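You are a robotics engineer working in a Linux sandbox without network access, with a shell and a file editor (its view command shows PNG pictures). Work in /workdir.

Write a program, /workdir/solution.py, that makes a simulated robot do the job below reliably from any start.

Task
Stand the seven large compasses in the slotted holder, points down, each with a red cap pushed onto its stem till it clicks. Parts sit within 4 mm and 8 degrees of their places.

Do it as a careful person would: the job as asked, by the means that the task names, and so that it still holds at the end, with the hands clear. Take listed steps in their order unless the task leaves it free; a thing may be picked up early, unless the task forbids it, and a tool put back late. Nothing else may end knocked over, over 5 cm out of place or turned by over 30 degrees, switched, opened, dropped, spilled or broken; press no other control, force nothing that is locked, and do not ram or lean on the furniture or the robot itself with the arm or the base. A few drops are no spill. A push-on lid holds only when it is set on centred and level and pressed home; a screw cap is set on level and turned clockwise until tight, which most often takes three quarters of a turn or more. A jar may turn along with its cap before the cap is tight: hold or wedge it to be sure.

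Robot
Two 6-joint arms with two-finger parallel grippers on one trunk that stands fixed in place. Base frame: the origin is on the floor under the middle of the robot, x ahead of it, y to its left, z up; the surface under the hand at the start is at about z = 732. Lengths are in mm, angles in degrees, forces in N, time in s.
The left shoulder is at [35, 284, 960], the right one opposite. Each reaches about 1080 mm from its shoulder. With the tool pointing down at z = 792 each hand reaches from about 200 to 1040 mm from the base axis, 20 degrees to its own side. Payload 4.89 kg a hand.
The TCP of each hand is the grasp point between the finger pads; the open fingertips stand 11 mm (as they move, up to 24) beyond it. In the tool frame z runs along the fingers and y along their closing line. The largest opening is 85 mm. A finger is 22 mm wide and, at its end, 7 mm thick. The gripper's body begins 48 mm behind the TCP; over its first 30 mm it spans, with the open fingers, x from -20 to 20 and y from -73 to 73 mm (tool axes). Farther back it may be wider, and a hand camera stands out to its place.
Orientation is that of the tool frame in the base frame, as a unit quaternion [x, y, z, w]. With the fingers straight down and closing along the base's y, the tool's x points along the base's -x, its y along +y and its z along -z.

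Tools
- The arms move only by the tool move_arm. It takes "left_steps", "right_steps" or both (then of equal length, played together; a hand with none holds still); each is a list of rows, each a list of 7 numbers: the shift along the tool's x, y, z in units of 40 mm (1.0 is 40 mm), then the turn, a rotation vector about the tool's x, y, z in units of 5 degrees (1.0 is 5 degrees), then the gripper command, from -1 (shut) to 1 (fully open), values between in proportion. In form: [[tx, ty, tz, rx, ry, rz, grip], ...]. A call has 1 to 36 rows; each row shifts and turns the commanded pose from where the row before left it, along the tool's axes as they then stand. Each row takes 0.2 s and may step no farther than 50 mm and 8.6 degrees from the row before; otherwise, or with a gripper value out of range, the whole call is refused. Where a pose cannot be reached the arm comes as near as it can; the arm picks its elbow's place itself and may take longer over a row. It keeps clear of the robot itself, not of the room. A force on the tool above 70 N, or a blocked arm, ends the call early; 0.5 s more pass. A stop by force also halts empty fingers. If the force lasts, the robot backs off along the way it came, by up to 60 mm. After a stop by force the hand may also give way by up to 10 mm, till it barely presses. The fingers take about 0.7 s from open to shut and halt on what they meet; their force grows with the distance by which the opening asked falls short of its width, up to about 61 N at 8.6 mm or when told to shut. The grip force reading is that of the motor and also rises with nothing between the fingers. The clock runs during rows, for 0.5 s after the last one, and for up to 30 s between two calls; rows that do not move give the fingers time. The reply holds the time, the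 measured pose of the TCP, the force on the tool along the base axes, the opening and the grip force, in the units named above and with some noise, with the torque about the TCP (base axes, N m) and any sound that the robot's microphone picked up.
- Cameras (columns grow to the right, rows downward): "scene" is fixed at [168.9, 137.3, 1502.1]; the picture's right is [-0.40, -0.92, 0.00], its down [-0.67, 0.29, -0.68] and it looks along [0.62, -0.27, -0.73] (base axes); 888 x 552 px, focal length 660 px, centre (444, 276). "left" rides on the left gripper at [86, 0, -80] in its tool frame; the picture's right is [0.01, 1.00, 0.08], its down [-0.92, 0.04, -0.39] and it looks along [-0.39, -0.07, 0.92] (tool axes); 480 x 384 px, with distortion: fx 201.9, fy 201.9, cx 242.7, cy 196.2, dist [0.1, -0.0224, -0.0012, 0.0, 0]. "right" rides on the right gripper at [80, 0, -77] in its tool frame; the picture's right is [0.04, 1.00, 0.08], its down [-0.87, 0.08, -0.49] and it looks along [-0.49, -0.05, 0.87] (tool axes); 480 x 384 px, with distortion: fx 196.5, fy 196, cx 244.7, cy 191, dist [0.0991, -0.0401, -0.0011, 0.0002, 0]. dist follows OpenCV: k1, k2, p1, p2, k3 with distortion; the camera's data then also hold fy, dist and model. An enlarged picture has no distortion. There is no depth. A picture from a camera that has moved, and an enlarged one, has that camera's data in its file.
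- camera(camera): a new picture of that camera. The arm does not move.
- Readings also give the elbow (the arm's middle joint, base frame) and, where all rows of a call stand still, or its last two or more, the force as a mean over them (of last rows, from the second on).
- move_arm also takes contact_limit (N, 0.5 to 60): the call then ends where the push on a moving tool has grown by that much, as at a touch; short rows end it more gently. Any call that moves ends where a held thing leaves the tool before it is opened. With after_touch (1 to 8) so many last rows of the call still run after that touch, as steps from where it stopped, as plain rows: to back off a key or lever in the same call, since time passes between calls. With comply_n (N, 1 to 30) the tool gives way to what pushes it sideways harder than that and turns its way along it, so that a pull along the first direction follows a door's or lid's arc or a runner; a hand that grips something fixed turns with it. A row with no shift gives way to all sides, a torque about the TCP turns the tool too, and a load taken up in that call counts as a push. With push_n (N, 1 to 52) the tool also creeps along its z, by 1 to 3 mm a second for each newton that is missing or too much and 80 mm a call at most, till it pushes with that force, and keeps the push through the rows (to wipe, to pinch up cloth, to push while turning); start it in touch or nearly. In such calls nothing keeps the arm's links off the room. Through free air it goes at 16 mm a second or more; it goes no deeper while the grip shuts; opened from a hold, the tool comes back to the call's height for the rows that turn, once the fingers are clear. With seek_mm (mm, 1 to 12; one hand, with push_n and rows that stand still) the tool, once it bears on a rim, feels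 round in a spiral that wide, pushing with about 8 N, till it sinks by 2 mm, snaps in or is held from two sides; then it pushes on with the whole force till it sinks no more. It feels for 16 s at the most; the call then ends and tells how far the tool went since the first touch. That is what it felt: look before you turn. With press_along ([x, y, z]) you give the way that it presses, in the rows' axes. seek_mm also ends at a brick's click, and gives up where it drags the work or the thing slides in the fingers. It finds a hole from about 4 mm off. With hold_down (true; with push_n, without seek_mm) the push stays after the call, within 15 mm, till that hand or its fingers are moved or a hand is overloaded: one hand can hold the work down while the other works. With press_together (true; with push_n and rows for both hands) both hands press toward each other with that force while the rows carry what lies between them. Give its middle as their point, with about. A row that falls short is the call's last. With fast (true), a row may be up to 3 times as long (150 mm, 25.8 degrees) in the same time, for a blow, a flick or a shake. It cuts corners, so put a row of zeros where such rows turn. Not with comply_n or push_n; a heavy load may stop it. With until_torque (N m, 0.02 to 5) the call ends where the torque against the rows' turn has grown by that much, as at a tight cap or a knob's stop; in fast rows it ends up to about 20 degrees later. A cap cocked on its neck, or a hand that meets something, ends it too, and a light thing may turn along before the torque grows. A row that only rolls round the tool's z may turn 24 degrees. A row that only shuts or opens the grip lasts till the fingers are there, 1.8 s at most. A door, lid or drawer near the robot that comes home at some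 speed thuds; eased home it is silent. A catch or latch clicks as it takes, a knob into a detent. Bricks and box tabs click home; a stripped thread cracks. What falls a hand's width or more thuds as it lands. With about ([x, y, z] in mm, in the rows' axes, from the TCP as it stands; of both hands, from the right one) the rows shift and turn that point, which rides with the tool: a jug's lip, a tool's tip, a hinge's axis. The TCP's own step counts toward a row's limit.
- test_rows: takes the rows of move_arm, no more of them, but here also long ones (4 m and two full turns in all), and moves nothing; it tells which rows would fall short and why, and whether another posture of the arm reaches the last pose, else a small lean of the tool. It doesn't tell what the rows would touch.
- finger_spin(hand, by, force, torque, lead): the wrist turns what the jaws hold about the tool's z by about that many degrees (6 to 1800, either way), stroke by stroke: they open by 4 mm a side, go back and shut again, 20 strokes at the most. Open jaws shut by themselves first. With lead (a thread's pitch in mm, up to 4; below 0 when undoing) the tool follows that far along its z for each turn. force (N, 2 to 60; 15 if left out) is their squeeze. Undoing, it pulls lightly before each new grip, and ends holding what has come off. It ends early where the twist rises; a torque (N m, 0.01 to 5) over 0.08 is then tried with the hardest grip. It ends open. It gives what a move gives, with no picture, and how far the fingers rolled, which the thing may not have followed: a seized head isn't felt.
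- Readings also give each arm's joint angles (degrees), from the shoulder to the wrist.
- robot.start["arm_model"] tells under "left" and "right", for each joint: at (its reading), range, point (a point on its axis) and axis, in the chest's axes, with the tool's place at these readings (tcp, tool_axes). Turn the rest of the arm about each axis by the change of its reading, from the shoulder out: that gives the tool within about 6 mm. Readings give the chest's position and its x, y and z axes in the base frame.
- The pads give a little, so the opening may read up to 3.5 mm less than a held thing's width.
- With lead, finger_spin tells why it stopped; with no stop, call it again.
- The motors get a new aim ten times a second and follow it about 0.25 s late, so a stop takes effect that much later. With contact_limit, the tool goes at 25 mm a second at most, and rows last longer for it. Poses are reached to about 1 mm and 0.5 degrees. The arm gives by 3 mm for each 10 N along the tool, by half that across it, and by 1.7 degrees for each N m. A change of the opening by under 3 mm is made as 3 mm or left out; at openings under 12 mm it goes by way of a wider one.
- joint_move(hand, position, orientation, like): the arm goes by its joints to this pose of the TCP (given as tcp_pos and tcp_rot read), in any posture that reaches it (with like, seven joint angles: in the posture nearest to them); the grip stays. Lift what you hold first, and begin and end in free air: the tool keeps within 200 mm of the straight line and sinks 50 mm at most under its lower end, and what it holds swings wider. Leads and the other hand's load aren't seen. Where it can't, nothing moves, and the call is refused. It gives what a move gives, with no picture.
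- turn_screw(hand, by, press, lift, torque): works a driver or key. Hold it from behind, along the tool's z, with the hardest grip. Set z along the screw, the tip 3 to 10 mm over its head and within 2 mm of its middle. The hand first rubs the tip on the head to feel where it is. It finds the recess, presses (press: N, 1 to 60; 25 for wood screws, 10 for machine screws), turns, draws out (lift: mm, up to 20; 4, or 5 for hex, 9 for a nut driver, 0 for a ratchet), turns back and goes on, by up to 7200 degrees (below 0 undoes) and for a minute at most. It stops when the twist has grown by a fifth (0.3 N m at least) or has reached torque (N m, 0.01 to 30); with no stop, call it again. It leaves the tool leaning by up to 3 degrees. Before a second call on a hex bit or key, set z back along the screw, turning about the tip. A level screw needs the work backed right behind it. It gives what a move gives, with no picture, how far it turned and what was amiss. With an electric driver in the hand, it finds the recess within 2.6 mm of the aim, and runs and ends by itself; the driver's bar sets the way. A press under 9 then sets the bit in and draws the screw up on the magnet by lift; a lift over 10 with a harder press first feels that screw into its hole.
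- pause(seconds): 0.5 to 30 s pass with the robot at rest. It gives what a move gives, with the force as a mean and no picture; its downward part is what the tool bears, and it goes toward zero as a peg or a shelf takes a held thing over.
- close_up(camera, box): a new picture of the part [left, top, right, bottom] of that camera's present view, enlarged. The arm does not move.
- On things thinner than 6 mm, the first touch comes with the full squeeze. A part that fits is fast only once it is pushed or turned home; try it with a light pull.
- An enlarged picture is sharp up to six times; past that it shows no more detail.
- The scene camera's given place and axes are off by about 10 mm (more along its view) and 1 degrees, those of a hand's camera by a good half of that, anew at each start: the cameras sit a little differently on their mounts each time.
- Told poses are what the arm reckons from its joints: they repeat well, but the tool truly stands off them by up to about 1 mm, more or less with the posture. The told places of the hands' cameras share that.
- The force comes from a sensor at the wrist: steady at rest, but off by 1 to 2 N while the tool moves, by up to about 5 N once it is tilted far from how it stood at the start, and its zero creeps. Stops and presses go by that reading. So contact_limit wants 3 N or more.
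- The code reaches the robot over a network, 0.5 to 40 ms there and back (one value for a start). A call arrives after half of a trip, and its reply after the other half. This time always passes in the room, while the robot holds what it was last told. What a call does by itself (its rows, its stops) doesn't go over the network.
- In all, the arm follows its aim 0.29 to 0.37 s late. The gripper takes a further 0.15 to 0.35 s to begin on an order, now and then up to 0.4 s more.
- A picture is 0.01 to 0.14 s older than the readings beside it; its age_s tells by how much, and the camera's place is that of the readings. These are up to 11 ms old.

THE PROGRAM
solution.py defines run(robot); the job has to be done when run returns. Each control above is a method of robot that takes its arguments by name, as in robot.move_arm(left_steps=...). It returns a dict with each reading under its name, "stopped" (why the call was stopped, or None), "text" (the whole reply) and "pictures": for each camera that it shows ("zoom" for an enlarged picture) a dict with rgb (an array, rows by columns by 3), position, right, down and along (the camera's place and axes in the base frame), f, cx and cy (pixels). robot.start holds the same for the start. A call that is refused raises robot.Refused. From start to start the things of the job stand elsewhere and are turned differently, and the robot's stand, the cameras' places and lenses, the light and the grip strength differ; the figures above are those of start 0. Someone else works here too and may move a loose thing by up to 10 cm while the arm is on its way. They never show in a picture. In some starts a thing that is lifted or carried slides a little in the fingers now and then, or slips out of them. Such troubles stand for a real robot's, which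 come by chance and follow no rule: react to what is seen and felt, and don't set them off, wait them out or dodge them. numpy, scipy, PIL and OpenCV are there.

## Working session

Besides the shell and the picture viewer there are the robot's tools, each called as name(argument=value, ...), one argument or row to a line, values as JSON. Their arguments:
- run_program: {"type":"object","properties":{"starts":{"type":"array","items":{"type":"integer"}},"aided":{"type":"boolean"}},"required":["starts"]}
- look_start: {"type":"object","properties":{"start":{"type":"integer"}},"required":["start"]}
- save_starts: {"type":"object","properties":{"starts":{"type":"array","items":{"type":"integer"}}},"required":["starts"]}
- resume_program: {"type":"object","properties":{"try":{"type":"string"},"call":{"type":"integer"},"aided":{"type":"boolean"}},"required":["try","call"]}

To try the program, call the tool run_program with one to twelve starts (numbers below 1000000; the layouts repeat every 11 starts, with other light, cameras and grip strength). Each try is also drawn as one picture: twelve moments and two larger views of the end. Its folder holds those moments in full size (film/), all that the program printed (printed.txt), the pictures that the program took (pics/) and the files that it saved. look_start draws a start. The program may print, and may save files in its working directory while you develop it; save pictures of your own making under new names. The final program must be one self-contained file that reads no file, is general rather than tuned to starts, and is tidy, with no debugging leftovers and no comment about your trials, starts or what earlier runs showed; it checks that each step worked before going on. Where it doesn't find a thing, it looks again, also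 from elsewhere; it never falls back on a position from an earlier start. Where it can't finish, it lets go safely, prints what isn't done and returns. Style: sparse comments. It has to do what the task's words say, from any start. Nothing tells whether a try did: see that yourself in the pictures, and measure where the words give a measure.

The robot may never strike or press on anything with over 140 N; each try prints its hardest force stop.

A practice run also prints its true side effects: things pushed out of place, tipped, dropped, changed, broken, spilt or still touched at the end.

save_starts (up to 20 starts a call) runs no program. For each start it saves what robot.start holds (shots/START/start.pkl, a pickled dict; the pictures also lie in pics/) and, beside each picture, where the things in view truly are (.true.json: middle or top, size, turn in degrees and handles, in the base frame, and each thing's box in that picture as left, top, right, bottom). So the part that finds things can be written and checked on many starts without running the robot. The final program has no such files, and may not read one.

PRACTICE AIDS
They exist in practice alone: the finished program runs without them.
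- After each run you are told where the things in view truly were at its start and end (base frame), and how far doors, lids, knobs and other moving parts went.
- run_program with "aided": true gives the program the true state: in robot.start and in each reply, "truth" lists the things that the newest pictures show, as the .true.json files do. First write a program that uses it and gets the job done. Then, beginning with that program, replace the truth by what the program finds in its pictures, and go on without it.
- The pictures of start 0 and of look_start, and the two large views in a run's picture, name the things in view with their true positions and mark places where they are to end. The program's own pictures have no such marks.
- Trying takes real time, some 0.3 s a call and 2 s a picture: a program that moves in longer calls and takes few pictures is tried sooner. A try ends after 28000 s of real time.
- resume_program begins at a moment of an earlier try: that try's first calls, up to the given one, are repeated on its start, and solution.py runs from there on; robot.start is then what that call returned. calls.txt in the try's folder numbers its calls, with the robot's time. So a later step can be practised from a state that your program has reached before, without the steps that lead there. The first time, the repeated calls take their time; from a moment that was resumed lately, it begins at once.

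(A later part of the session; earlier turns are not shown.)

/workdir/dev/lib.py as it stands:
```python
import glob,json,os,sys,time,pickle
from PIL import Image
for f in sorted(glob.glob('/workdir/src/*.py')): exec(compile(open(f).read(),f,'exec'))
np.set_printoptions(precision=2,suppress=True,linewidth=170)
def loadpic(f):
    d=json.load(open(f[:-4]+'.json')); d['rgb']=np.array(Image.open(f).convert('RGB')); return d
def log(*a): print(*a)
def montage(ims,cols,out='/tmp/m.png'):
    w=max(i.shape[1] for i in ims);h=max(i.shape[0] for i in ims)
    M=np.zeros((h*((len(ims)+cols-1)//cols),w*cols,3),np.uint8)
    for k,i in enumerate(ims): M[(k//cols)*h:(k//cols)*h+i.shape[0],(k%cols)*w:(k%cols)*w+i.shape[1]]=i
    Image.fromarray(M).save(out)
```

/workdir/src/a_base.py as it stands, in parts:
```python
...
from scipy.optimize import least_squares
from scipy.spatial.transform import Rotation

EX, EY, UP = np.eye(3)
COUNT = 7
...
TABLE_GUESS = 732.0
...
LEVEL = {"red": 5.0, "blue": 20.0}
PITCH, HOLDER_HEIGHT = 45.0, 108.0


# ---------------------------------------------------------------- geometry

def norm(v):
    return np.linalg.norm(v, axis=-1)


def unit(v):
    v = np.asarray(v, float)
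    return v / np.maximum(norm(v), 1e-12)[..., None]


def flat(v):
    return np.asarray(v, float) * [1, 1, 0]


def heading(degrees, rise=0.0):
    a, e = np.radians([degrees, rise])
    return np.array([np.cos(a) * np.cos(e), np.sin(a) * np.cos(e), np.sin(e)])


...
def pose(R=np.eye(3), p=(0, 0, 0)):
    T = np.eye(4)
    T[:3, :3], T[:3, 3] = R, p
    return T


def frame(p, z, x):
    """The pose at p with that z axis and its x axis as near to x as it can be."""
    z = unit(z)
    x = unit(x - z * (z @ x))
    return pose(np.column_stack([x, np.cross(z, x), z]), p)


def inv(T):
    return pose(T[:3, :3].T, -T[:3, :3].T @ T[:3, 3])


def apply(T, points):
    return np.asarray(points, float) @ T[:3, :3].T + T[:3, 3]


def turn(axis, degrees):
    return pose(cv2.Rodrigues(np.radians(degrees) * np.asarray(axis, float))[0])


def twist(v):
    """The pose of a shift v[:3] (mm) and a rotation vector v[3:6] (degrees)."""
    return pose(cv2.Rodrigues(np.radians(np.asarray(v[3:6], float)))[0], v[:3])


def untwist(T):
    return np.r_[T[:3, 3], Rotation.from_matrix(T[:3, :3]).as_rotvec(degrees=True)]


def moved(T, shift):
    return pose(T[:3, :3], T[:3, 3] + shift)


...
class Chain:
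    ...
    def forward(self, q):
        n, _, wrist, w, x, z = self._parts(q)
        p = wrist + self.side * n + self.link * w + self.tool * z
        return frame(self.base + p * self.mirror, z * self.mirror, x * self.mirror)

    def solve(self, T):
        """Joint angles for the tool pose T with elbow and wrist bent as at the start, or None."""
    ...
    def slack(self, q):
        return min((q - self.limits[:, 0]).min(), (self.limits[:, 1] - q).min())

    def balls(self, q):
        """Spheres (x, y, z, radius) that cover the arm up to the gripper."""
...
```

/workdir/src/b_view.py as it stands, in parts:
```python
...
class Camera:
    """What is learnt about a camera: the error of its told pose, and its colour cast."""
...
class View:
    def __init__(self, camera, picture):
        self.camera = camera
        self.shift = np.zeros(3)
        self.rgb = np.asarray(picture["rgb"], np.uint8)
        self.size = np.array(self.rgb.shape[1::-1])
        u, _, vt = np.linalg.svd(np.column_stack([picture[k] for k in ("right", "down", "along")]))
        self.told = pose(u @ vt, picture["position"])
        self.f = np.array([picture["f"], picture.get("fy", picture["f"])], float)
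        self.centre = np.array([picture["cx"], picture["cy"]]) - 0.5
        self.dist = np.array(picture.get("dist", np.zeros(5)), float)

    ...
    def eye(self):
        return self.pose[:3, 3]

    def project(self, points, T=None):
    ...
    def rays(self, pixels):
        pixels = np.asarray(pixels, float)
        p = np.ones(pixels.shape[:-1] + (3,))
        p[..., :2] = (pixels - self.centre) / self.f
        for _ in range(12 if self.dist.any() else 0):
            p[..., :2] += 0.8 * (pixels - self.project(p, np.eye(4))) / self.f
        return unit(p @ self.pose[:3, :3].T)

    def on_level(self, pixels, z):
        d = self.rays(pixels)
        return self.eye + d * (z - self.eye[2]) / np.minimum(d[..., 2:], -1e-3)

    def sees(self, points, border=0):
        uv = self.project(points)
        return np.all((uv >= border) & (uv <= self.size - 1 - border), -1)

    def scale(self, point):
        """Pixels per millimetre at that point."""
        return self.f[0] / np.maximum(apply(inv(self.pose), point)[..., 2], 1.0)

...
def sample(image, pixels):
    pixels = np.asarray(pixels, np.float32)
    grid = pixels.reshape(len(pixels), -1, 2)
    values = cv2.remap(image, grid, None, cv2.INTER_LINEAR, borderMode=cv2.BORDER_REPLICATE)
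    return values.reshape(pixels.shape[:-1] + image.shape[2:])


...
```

View /tmp/m.png

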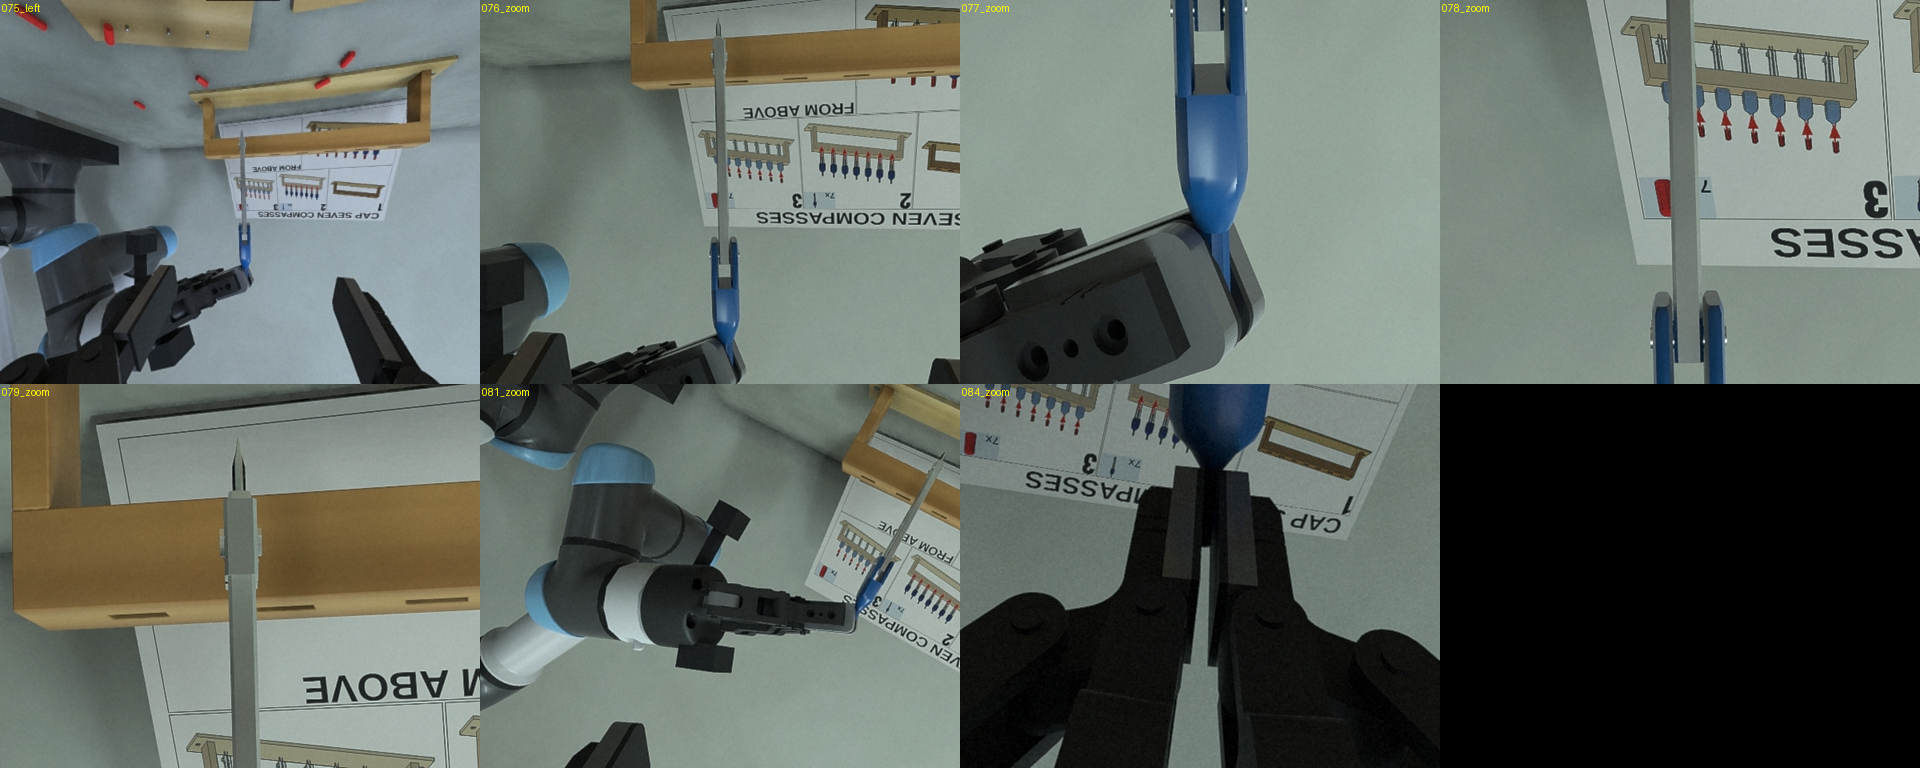

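```bash
cd /workdir; cat >> dev/lib.py <<'E'
def ortho(v,o,a,b,ra,rb,s,g=5,gain=1):
    A,B=np.meshgrid(np.arange(ra[0],ra[1],1/s),np.arange(rb[0],rb[1],1/s))
    im=np.clip(sample(v.rgb,v.project(o+A[...,None]*a+B[...,None]*b))*float(gain),0,255).astype(np.uint8)
    for x in range(int(np.ceil(ra[0]/g))*g,int(ra[1]),g):
        for y in range(int(np.ceil(rb[0]/g))*g,int(rb[1]),g):
            cv2.drawMarker(im,(int(round((x-ra[0])*s)),int(round((y-rb[0])*s))),(255,0,255) if y else (255,255,0),cv2.MARKER_CROSS,4)
        if x%(2*g)==0: cv2.putText(im,str(x),(int((x-ra[0])*s)-8,10),0,0.35,(255,255,0))
    return im
def cams_of(tag):
    ms,table,H=pickle.load(open(f'/workdir/dev/cal{tag}.pkl','rb')); cs=[]
    for n,(m,w) in zip(('left','right','scene'),ms):
        c=Camera(n);c.mount=m;c.white=w;cs.append(c)
    return (*cs,table,H)
def tri(obs):
    A=np.zeros((3,3));b=np.zeros(3)
    for v,uv in obs:
        d=v.rays(uv);M=np.eye(3)-np.outer(d,d);A+=M;b+=M@v.eye
    return np.linalg.solve(A,b)
E
cat > /tmp/a.py <<'E'
exec(open('/workdir/dev/lib.py').read())
L,R,S,table,H=cams_of(0)
V=lambda c,r,n:View(c,loadpic(f'runs/{r}_start0/pics/{n:03d}_zoom.png'))
v=[V(R,'005',n) for n in(45,46,47)]
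top=v[0].on_level([(337-320)/.667,(386-256)/.667],750); tip=v[2].on_level([(1249-960)/.667,(394-256)/.667],750)
print(top,tip,norm(top-tip)); u=unit(tip-top); w=np.cross(UP,u)
ims=[ortho(v[0],top,u,w,(-3,77),(-14,14),11,gain=1.6),ortho(v[2],top,u,w,(80,160),(-14,14),11,gain=1.3)]
v2=[V(L,'007',n) for n in(76,77,78,79,81)]
p=np.array([650,-120,900.]); nn=heading(81)
def onp(v,uv): d=v.rays(uv); return v.eye+d*((p-v.eye)@nn)/(d@nn)
tip=onp(v2[3],[237.5,437-384]); neck=onp(v2[1],[1214-960,230]); u=unit(tip-neck); top=tip-155*u; w=np.cross(nn,u); print(top,tip,norm(neck-tip))
ims+=[np.hstack([ortho(v2[1],top,u,w,(-3,47),(-14,14),11),ortho(v2[2],top,u,w,(47,77),(-14,14),11)]),ortho(v2[3],top,u,w,(80,160),(-14,14),11)]
z=unit([.87,.26,-.42]);x=unit([-.4,-.13,-.91])
ims+=[ortho(v2[4],np.array([633.7,-124.7,999]),z,x,(-310,40),(-80,130),2.4,20,2)]
h=V(R,'005',39); ax=-H[:3,0]
ims+=[ortho(h,H[:3,3],ax,np.cross(UP,ax),(-185,-75),(-25,25),8,5,1.3)]
ims=[i[:500] for i in ims]
Image.fromarray(np.vstack([np.hstack([np.pad(i,((0,max(a.shape[0],b.shape[0])-i.shape[0]),(0,885-i.shape[1]),(0,0))) for i in (a,b)]) for a,b in zip(ims[::2],ims[1::2])])).save('/tmp/m.png')
a=V(R,'005',36);b=V(R,'005',40)
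for p1,p2 in [((778,73),(1777,82)),((755,101),(1743,82)),((817,172),(1743,167)),((839,145),(1779,167))]:
    print(tri([(a,[(p1[0]-640)/.667,p1[1]/.667]),(b,[(p2[0]-1600)/.667,p2[1]/.667])]))
E
python3 /tmp/a.py
```

```text
[ 723.69 -126.71  750.  ] [731.12  28.41 750.  ] 155.2967264462244
[ 651.76 -120.28  998.08] [ 650.32 -120.05  843.09] 138.80558350236907
[ 585.71 -281.28  838.11]
[ 585.74 -288.14  838.92]
[ 603.55 -287.94  839.24]
[ 603.2  -280.46  839.64]
```

View /tmp/m.png

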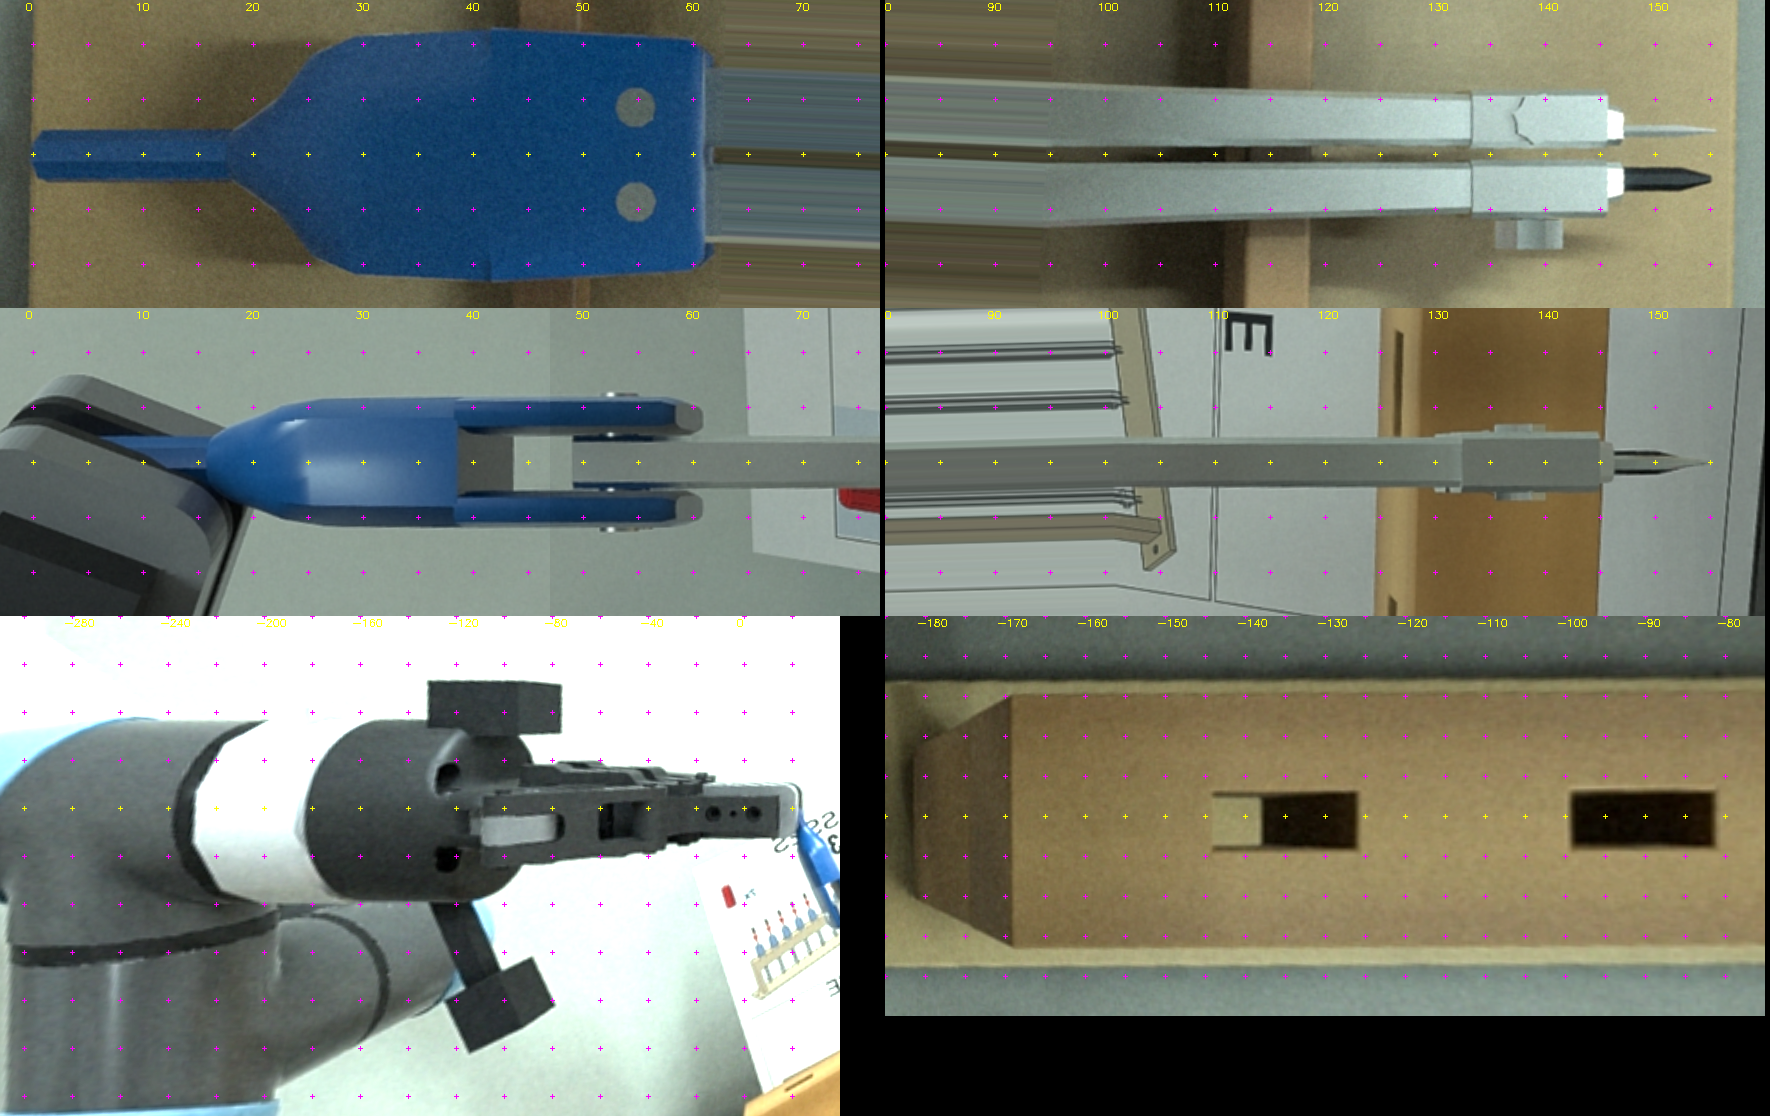

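```bash
cd /workdir; cat > src/c1_fit.py <<'E'


# ---------------------------------------------------------------- shapes and their poses in pictures

def circle(z, radius, n=24):
    a = np.arange(n) * 2 * np.pi / n
    return np.c_[radius * np.cos(a), radius * np.sin(a), np.full(n, z)]


def section(z, a, b, cut=0.0, x=0.0):
    """The corners of a rectangle of half sides a and b with bevelled edges."""
    return np.array([(x + i * u, j * v, z) for i in (-1, 1) for j in (-1, 1) for u, v in ((a, b - cut), (a - cut, b))])


def part(tone, *sections):
    return tone, np.vstack(sections)


# A shape is a list of convex parts. A compass has its origin at the top of the stem and its points
# toward -z; a cap has its origin in the middle and its mouth toward -z.
HEAD = [part("blue", circle(0, STEM_RADIUS), circle(-18, STEM_RADIUS)),
        part("blue", circle(-18, STEM_RADIUS), section(-22, 5, 4.2, 2.2)),
        part("blue", section(-22, 5, 4.2, 2.2), section(-26, 8.7, 5.4, 2.2), section(-30, 10.6, 5.8, 2),
             section(-41, 11, 5.8, 1.4), section(-60, 10, 5.8, 1), section(-HEAD_LENGTH, 9, 5, 1))]
LEGS = [part("metal", section(-HEAD_LENGTH, 3.55, 2.3, 0.3, side * 4.25), section(-133, 2.2, 2.2, 0.3, side * 2.9))
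        for side in (-1, 1)] + [part("metal", section(-133, 5.3, 2.6, 0.3), section(-145.5, 5.3, 2.6, 0.3))]
CAP = [part("red", circle(-CAP_LENGTH / 2, CAP_RADIUS), circle(CAP_LENGTH / 2, CAP_RADIUS))]
SLOT_X = (np.arange(COUNT) - (COUNT - 1) / 2) * PITCH
SLOTS = [part("dark", section(0, 9, 3.6, x=x)) for x in SLOT_X]


class Boxes:
    """Boxes, each given as a pose and its low and high corners."""

    def __init__(self, boxes):
        self.R = np.reshape([T[:3, :3] for T, _, _ in boxes], (-1, 3, 3))
        self.middle = np.reshape([apply(T, np.add(lo, hi) / 2) for T, lo, hi in boxes], (-1, 1, 3))
        self.half = np.reshape([np.abs(np.subtract(hi, lo)) / 2 for _, lo, hi in boxes], (-1, 1, 3))

    def distance(self, balls):
        """The gap between each box and the nearest of the spheres."""
        d = np.abs((balls[:, :3] - self.middle) @ self.R) - self.half
        return (norm(np.maximum(d, 0)) + np.minimum(d.max(-1), 0) - balls[:, 3]).min(1)

    def hide(self, eye, points):
        a, b = (eye - self.middle) @ self.R, (points - self.middle) @ self.R
        d = np.where(np.abs(b - a) < 1e-9, 1e-9, b - a)
        t0, t1 = (-self.half - a) / d, (self.half - a) / d
        enter, leave = np.minimum(t0, t1).max(-1), np.maximum(t0, t1).min(-1)
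        return np.any((enter < leave) & (enter < 1) & (leave > 0), 0)


def hull(pixels):
    return cv2.convexHull(np.float32(pixels), returnPoints=False).ravel()


def outline(shape, T, view):
    """Visible points of the shape's outline (in its own frame), their outward normals in the picture, their tones."""
    points, normals, owners, polygons = [], [], [], []
    for k, (_, corners) in enumerate(shape):
        uv = view.project(apply(T, corners))
        ring = hull(uv)
        ring = np.r_[ring, ring[0]]
        side = np.diff(uv[ring], axis=0)
        out = unit(side)[:, ::-1] * [1, -1]
        run = np.r_[0, np.cumsum(norm(side))]
        at = np.linspace(0, run[-1], int(np.clip(run[-1] / 3, 4, 200)), endpoint=False)
        points.append(np.column_stack([np.interp(at, run, c) for c in corners[ring].T]))
        normals.append(out[np.minimum(np.searchsorted(run, at, "right"), len(out)) - 1])
        owners.append(np.full(len(at), k))
        polygons.append((out, np.sum(out * uv[ring[:-1]], 1)))
    points, normals, owners = np.vstack(points), np.vstack(normals), np.concatenate(owners)
    world = apply(T, points)
    uv = view.project(world)
    keep = view.sees(world, 5) & ~view.hidden(world)
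    for k, (out, limit) in enumerate(polygons):
        keep &= (owners == k) | (((uv + 2 * normals) @ out.T - limit).max(1) > 0)
    return points[keep], normals[keep], np.array([tone for tone, _ in shape])[owners[keep]]


def edge_profiles(view, uv, normals, tones, reach):
    """Along each normal, at whole pixels from -reach to reach: the colour's slope, and whether the tones suit."""
    grid = uv[:, None] + np.arange(-reach - 3, reach + 4)[:, None] * normals[:, None]
    aside = normals[:, None, ::-1] * [1.2, -1.2]
    colour = sum(sample(view.colour, grid + k * aside) for k in (-1, 0, 1)) / 3
    slope = norm(colour[:, 4:-2] - colour[:, 2:-4])
    suits = np.ones(slope.shape)
    for tone in set(tones) - {"metal"}:
        rows = tones == tone
        t = sample(view.tones["light" if tone == "dark" else tone], grid[rows])
        inner, outer = t[:, :-6], t[:, 6:]
        if tone == "dark":
            suits[rows] = np.clip((t[:, 5:-1] - t[:, 1:-5]) / 0.15, 0, 1)
        else:
            suits[rows] = np.clip(inner / 0.05 - 1, 0, 1) * np.clip((0.7 * inner - outer) / 0.07, 0, 1)
    return slope, suits


def edge_planes(shape, T, view, reach):
    """Outline points with an edge within reach (mm), the normals of those edges' planes of sight, and how many sought."""
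    points, normals, tones = outline(shape, T, view)
    if not len(points):
        return points, points, 0
    uv = view.project(apply(T, points))
    n = int(np.clip(reach * view.scale(apply(T, points.mean(0))), 2, 60)) + 1
    slope, suits = edge_profiles(view, uv, normals, tones, n)
    before, here, after = slope[:, :-2], slope[:, 1:-1], slope[:, 2:]
    steps = np.arange(1 - n, n)
    score = (here >= before) * (here > after) * here / (here + 25) * suits[:, 1:-1]
    best = np.arange(len(uv)), (score * np.exp(-0.7 * (steps / n) ** 2)).argmax(1)
    offset = steps[best[1]] + 0.5 * (after - before)[best] / np.maximum((2 * here - before - after)[best], 1e-6)
    found = score[best] > 0.14
    uv, normals = (uv + offset[:, None] * normals)[found], normals[found]
    return points[found], unit(np.cross(view.rays(uv), view.rays(uv + normals[:, ::-1] * [1, -1]))), len(found)


def fit(shape, T, views, spread, reach=2.5):
    """Draw the pose T onto the edges in the views, each of which may shift by about its slack.

    spread is how far the pose may be off (mm and degrees, in its own axes). Gives the pose and,
    for each view, the share of the outline that lies on an edge (nan if too little of it shows).
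    """
    first, size = T, 6 + 3 * len(views)
    stiffness = 1 / np.r_[spread, np.repeat([v.slack for v in views], 3)] ** 2
    start = np.ravel([v.shift for v in views])
    for step in (1, 0.7, 0.4, 0.2, 0.1):
        edges = [edge_planes(shape, T, view, reach * step) for view in views]
        for _ in range(4):
            A = np.diag(stiffness)
            b = -stiffness * np.r_[untwist(inv(first) @ T), np.ravel([v.shift for v in views]) - start]
            shares = []
            for k, (view, (points, planes, sought)) in enumerate(zip(views, edges)):
                world = apply(T, points)
                miss = np.sum(planes * (world - view.eye), 1)
                grain = np.maximum(0.8 / view.scale(world), 0.12)
                weight = 1 / (2 * grain) ** 2 / (1 + (miss / np.maximum(1.5 * grain, reach * step / 2)) ** 2) ** 2
                J = np.zeros((len(points), size))
                J[:, :3] = planes @ T[:3, :3]
                J[:, 3:6] = np.radians(np.cross(points, J[:, :3]))
                J[:, 6 + 3 * k:9 + 3 * k] = -planes
                A += J.T @ (J * weight[:, None])
                b -= J.T @ (miss * weight)
                shares.append(np.sum(np.abs(miss) < 2.5 * grain) / sought if sought >= 12 else np.nan)
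            x = np.linalg.solve(A, b)
            T = T @ twist(x[:6])
            for view, shift in zip(views, x[6:].reshape(-1, 3)):
                view.shift = view.shift + shift
    return T, np.array(shares)


def silhouette(shape, T, view, shrink, size, origin=(0, 0)):
    mask = np.zeros(size, np.uint8)
    for _, corners in shape:
        uv = (view.project(apply(T, corners)) + 0.5) * shrink - 0.5 - origin
        cv2.fillConvexPoly(mask, np.int32(np.clip(uv[hull(uv)], -4000, 4000) * 16), 1, shift=4)
    return mask


def search(shape, guesses, view, radius, taken=()):
    """Slide the silhouette of each guessed pose over the view's patches of its tone, by up to radius (mm).

    Gives for each guess how well it covers them (1 at best) and the pixel at which its middle then lies.
    """
    tone, corners = shape[0][0], np.vstack([c for _, c in shape])
    middle = shape[-1][1].mean(0)
    scale = view.scale(apply(guesses[0], middle))
    shrink = min(1.0, 2.0 / scale)
    image = np.clip((view.tones[tone] - 0.07) / 0.08, 0, 1)
    image = cv2.resize(image, None, fx=shrink, fy=shrink, interpolation=cv2.INTER_AREA)
    for T in taken:
        image[silhouette(shape, T, view, shrink, image.shape) > 0] = 0
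    n = int(radius * scale * shrink) + 1
    scores, pixels = [], []
    for T in guesses:
        uv = view.project(apply(T, corners)) * shrink
        origin = np.floor(uv.min(0)) - 5
        width, height = np.int32(np.minimum(uv.max(0) - origin + 6, 400))
        inside = silhouette(shape, T, view, shrink, (height, width), origin)
        rim = cv2.dilate(inside, np.ones((7, 7), np.uint8)) - inside
        window = cv2.warpAffine(image, np.c_[np.eye(2), n - origin], (width + 2 * n, height + 2 * n))
        match = cv2.matchTemplate(window, np.float32(inside - 0.5 * rim) / inside.sum(dtype=np.float32), cv2.TM_CCORR)
        _, score, _, at = cv2.minMaxLoc(match)
        scores.append(score)
        pixels.append(view.project(apply(T, middle)) + (np.array(at) - n) / shrink)
    return np.array(scores), np.array(pixels)


def locate(shape, guesses, views, radius, spread, taken=()):
    """The guess that covers the patches best in all views, moved to where their lines of sight meet."""
    results = [search(shape, guesses, view, radius, taken) for view in views]
    best = np.argmax(sum(scores for scores, _ in results))
    middle = apply(guesses[best], shape[-1][1].mean(0))
    A, b = np.diag(1 / np.square(spread)), np.zeros(3)
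    for view, (scores, pixels) in zip(views, results):
        ray = view.rays(pixels[best])
        across = (np.eye(3) - np.outer(ray, ray)) * max(scores[best] - 0.3, 0) ** 2
        A, b = A + across, b + across @ (view.eye - middle)
    return moved(guesses[best], np.linalg.solve(A, b)), np.array([scores[best] for scores, _ in results])


def swing_legs(T, views):
    """Tilt a compass about its head to where its legs lie on the most edges."""
    pivot = pose(p=[0, 0, -40])
    tilts = np.array([(a, b, 0) for a in np.arange(-2.5, 2.6, 0.1) for b in np.arange(-2.5, 2.6, 0.1)])
    score = -0.01 * norm(tilts) ** 2
    for view in views:
        points, normals, tones = outline(LEGS, T, view)
        if len(points) >= 12:
            uv = view.project(apply(T, points))
            slope, _ = edge_profiles(view, uv, normals, tones, 40)
            rate = [np.sum((view.project(apply(T @ pivot @ turn(axis, 1) @ inv(pivot), points)) - uv) * normals, 1)
                    for axis in (EX, EY)]
            at = np.int32(np.clip(np.round(tilts[:, :2] @ rate) + 40, 0, 80))
            score += (slope / (slope + 15))[np.arange(len(uv)), at].mean(1)
    return T @ pivot @ turn(tilts[score.argmax()], 1) @ inv(pivot)


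def fit_compass(T, views, spread, reach=2.5):
    T, shares = fit(HEAD, T, views, spread, reach)
    if not np.any(shares > 0.4):
        return T, shares
    return fit(HEAD + LEGS, swing_legs(T, views), views, spread, 0.7)


def mouth_evidence(T, view):
    """Which end of a cap the view faces (-1: the one taken for the mouth), how squarely, and how clearly a hole shows."""
    facing = unit(view.eye - T[:3, 3]) @ T[:3, 2]
    end = np.sign(facing)
    rings = np.array([circle(end * CAP_LENGTH / 2, r) for r in (0.7, 1.6, 3.2)])
    world = apply(T, rings)
    if not view.sees(world, 2).all() or view.hidden(world[2]).any():
        return end, 0.0, 0.0
    light = np.log(sample(view.colour, view.project(world)).sum(-1) + 20)
    return end, abs(facing), np.abs(light[:2] - light[2]).mean()
E
cat > src/c2_room.py <<'E'


# ---------------------------------------------------------------- clearance and paths

def fingertip(opening):
    """How far the fingertips stand beyond the TCP; the fingers swing on parallel links."""
    return np.sqrt(57.0 ** 2 - (opening / 2 - 6.3) ** 2) - 33.0


def row_of_balls(a, b, radius, count):
    return np.c_[np.linspace(a, b, count), np.full(count, radius)]


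def place_balls(T, balls):
    return np.c_[apply(T, balls[:, :3]), balls[:, 3]]


@functools.lru_cache(None)
def hand_balls(opening):
    """Spheres that cover the fingers, and the rest of the gripper with its camera, in the tool frame."""
    tip, y = fingertip(opening), opening / 2
    fingers = [row_of_balls((x, s * (y + out), tip - back), (x, s * (y + out), tip - 36), radius, 6)
               for s in (-1, 1) for x, out, back, radius in ((-6.5, 4, 4, 5), (6.5, 4, 4, 5), (0, 8, 9, 7))]
    body = [row_of_balls((0, 0, -110), (0, 0, -140), 40, 2), row_of_balls((45, 0, -122), (65, 0, -112), 11, 2),
            row_of_balls((85, 0, -96), (85, 0, -96), 28, 1)]
    for s in (-1, 1):
        body += [row_of_balls((0, s * (y + 16), tip - 50), (0, s * 56, -82), 16, 5),
                 row_of_balls((0, s * 15, -78), (0, s * 25, -90), 29, 2),
                 row_of_balls((-41, s * 10, -90), (-41, s * 10, -120), 18, 3)]
        body += [row_of_balls((x, s * (y + 9), tip - 48), (x, s * 13, -70), 10, 5) for x in (-11, 11)]
    return np.vstack(fingers), np.vstack(body)


def finger_boxes(T, opening):
    tip, y = fingertip(opening), opening / 2
    return [(T, (-x, s * (y - 0.8), tip - 45), (x, s * (y + out), tip - back))
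            for s in (-1, 1) for x, out, back in ((12, 8.5, 2), (9, 8.5, -1), (8.5, 15, 4))]


def ball_gap(a, b):
    return (cdist(a[:, :3], b[:, :3]) - a[:, 3:] - b[:, 3]).min()


def balls_hide(balls, eye, points):
    way = points - eye
    to = balls[:, :3] - eye
    t = np.clip(to @ way.T / np.sum(way * way, 1), 0, 1)
    return np.any(norm(to[:, None] - t[..., None] * way) < balls[:, 3:], 0)


class Room:
    """What the arms have to keep clear of. The holder's frame lies on its top, with y toward the front."""

    def __init__(self):
        self.table, self.holder = TABLE_GUESS, None
        self.solid = self.scenery = self.pegs = Boxes([])
        self.filled = np.zeros(COUNT, bool)

    def furnish(self, holder, leaflet):
        self.holder, self.table = holder, holder[2, 3] - HOLDER_HEIGHT
        wood = [(holder, (-170, -16, -26), (170, 16, -0.5))]
        wood += [(holder, (s * 152, -16, -HOLDER_HEIGHT), (s * 170, 16, -20)) for s in (-1, 1)]
        wall = (holder, (-500, -900, -200), (500, -340, 900))
        self.scenery = Boxes(wood + [leaflet])
        self.solid = Boxes(wood + [leaflet, wall])
        self.pegs = Boxes([(holder, (x - 11, -6, 0), (x + 11, 6, HEAD_LENGTH + 5)) for x in SLOT_X])

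    def seat(self, slot):
        """The pose of a compass that stands in this slot."""
        return self.holder @ pose(p=[SLOT_X[slot], 0, HEAD_LENGTH])

    def gaps(self, arm, q, opening, load=None, low=False):
        """The gap between the arm and the room, and those to the places of the standing compasses.

        With low, the fingers may go down among the things on the table.
        """
        T = arm.chain.forward(q)
        links = arm.chain.balls(q)
        fingers, body = (place_balls(T, balls) for balls in hand_balls(opening))
        if load is not None:
            fingers = np.vstack([fingers, place_balls(T, load)])
        whole = np.vstack([links + [0, 0, 0, 8], body, fingers])
        high = whole[:-len(fingers)] if low else whole
        floor = self.table + (LITTER_HEIGHT if self.holder is not None else UNSEEN_HEIGHT)
        gap = min((high[:, 2] - high[:, 3])[3:].min() - (floor if self.holder is not None else self.table),
                  (high[:, 2] - high[:, 3])[23:].min() - floor, (body[:, 0] - body[:, 3]).min() - 170,
                  ball_gap(whole[len(links):], links[:22]) - 8, *self.solid.distance(whole[3:]))
        return gap, self.pegs.distance(whole)

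    def gap(self, arm, q, opening, load=None, low=False):
        gap, pegs = self.gaps(arm, q, opening, load, low)
        return min([gap, *pegs[self.filled[:len(pegs)]]])

    def route(self, arm, goal, other):
        """Joint waypoints to the pose goal, clear of the room and of the spheres other; None if there are none."""
        start, end = arm.joints, arm.chain.solve(goal)
        if end is None:
            return None

        def gap(q):
            return min(self.gap(arm, q, arm.span, arm.load), ball_gap(arm.balls(q), other) - 25)

        spare = gap(start), gap(end)
        if spare[1] < -1:
            return None

        def clear(a, b):
            line = np.linspace(a, b, int(np.abs((b - a) * JOINT_REACH).sum() / 12) + 2)[1:]
            for q in (*line[::-5], *line):
                near = [g - 1.5 + np.abs((q - e) * JOINT_REACH).max() / 8 for g, e in zip(spare, (start, end))]
                if gap(q) < min(TRAVEL_GAP, *near):
                    return False
            return True

        def raised(T, shift):
            return arm.chain.solve(moved(T, shift))

        here = arm.pose
        ways = [[]]
        for height in (40, 90, 160, 250):
            for back in (0, 0.4):
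                a, b = (raised(T, height * (UP - back * unit(flat(T[:3, 3] - arm.chain.base)))) for T in (here, goal))
                ways += [[a], [b], [a, b], [a, arm.home_joints, b]]
        random = np.random.default_rng(0)
        ways += [[(start + end) / 2 + random.normal(0, [12, 15, 20, 30, 25, 30]) - [0, 12, 0, 0, 0, 0]] for _ in range(60)]
        ways = [[start, *way, end] for way in ways if all(q is not None and arm.chain.slack(q) >= 0 for q in way)]
        for way in sorted(ways, key=lambda way: norm(np.diff(way, axis=0) * JOINT_REACH).sum()):
            if all(clear(a, b) for a, b in zip(way, way[1:])):
                return way
        return None
E
python3 - <<'E'
s=open('src/a_base.py').read()
s=s.replace("from scipy.spatial.transform","from scipy.spatial.distance import cdist\nfrom scipy.spatial.transform")
s=s.replace('''PITCH, HOLDER_HEIGHT = 45.0, 108.0
''','''PITCH, HOLDER_HEIGHT = 45.0, 108.0
STEM_RADIUS, HEAD_LENGTH, COMPASS_LENGTH = 2.25, 61.0, 155.0
CAP_RADIUS, CAP_LENGTH = 4.5, 21.0
BOARD_HEIGHT, PEG_HEIGHT, LITTER_HEIGHT, UNSEEN_HEIGHT = 6.0, 11.0, 28.0, 300.0
TRAVEL_GAP = 18.0
JOINT_REACH = np.array([15, 14, 9, 5, 4.5, 2.5])  # mm that the hand moves for a degree of each joint
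''')
open('src/a_base.py','w').write(s)
s=open('src/b_view.py').read()
s=s.replace("        self.shift = np.zeros(3)\n","        self.shift, self.slack = np.zeros(3), 0.7\n        self.screens = []\n")
s=s.replace('''    def scale(self''','''    def hidden(self, points):
        return np.any([np.zeros(len(points), bool)] + [screen(self.eye, points) for screen in self.screens], 0)

    def scale(self''')
open('src/b_view.py','w').write(s)
E
cat >> dev/lib.py <<'E'
def overlay(v,items,gain=1.3):
    im=np.clip(v.rgb*float(gain),0,255).astype(np.uint8)
    for shape,T in items:
        p,n,t=outline(shape,T,v)
        for x,y in np.round(v.project(apply(T,p))).astype(int): im[y,x]=(0,255,0)
    return im
E
cat > /tmp/a.py <<'E'
exec(open('/workdir/dev/lib.py').read())
L,R,S,table,H=cams_of(0)
V=lambda c,r,n:View(c,loadpic(f'runs/{r}_start0/pics/{n:03d}_zoom.png'))
vs=[V(S,'005',n) for n in(29,30,31)]+[V(R,'005',n) for n in(35,39)]
t0=time.time();H2,sh=fit(SLOTS,H,vs,[5,5,5,.01,.01,2],4);print(H2[:3,3],H2[:3,0],sh,[v.shift for v in vs],time.time()-t0)
ims=[overlay(vs[1],[(SLOTS,H2)])[:384,200:680],overlay(vs[3],[(SLOTS,H2)])]
vs=[V(R,'005',44),V(S,'003',1),V(R,'003',7)]
mid=HEAD[-1][1].mean(0)
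G=[frame([720,-80,752],heading(a),heading(a+90))@pose(p=-mid) for a in range(0,360,6)]
t0=time.time();T,sc=locate(HEAD,G,vs,14,[20,20,8]);print(T[:3,3],T[:3,2],sc,time.time()-t0)
T,sh=fit(HEAD,T,vs,[5,5,5,5,5,5]);print(apply(T,[0,0,-77.5]),T[:3,2],T[:3,0],sh,time.time()-t0,apply(T,[0,0,-155]))
T,sh=fit_compass(T,vs,[5,5,5,5,5,5]);print(apply(T,[0,0,-77.5]),T[:3,2],T[:3,0],sh,time.time()-t0,apply(T,[0,0,-155]),[v.shift for v in vs])
ims+=[overlay(vs[0],[(HEAD+LEGS,T)]),overlay(vs[1],[(HEAD+LEGS,T)])[150:534,300:780],overlay(vs[2],[(HEAD+LEGS,T)])]
vs=[V(S,'003',2),V(R,'005',39)]
G=[frame([578,-220,737],heading(a),UP) for a in range(0,180,15)]
T,sc=locate(CAP,G,vs,14,[20,20,8]);T,sh=fit(CAP,T,vs,[5,5,5,15,15,.01]);print(T[:3,3],T[:3,2],sc,sh,[mouth_evidence(T,v) for v in vs])
ims+=[cv2.resize(overlay(vs[0],[(CAP,T)])[400:496,140:260],None,fx=4,fy=4,interpolation=0)]
montage(ims,3)
for st,uv in [(0,[(511,44),(880,340)]),(2,[(420,146),(40,365)]),(3,[(496,72),(880,350)]),(9,[(608,58)]),(10,[(182,2)]),(1,[(5,215)]),(8,[(320,37),(5,445)]),(6,[(5,415)]),(7,[(325,115)])]:
    v=View(Camera('s'),loadpic(f'shots/{st}/pics/000_scene.png'));print(st,v.on_level(uv,732)[:,:2].round().tolist())
E
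python3 /tmp/a.py
```

```text
[ 729.86 -282.2   838.01] [-1.   -0.02  0.  ] [0.99 0.99 0.99 1.   0.93] [array([-0.1 , -0.13, -0.  ]), array([-0.24,  0.02,  0.23]), array([-0.1 ,  0.04,  0.25]), array([ 0.54,  0.25, -0.42]), array([-0.11, -0.19, -0.04])] 0.09811139106750488
[ 724.98 -125.89  750.49] [-0. -1.  0.] [0.84 0.83 0.8 ] 0.22391200065612793
[727.25 -48.79 750.48] [-0.05 -1.   -0.01] [ 1.   -0.05  0.01] [0.92 0.76 0.91] 0.2457132339477539 [730.77  28.63 751.26]
[727.53 -48.88 749.18] [-0.05 -1.    0.01] [ 1.   -0.05 -0.03] [0.98 0.85 0.91] 0.3208601474761963 [731.26  28.53 748.55] [array([ 0.04, -0.16, -0.89]), array([0.01, 0.01, 0.3 ]), array([-0.03,  0.16,  0.62])]
[ 575.49 -223.19  736.67] [-0.41  0.9   0.16] [0.85 0.87] [1.   0.96] [(np.float64(1.0), np.float64(0.6597196110267153), np.float32(0.16268519)), (np.float64(1.0), np.float64(0.014722262603917059), np.float32(0.044895977))]
0 [[1440.0, -594.0], [449.0, -681.0]]
2 [[301.0, -553.0], [1144.0, -438.0]]
3 [[1478.0, -759.0], [530.0, -839.0]]
9 [[1367.0, -548.0]]
10 [[1392.0, -509.0]]
1 [[1209.0, 572.0]]
8 [[1266.0, -558.0], [1296.0, 354.0]]
6 [[1090.0, -598.0]]
7 [[348.0, -677.0]]
```

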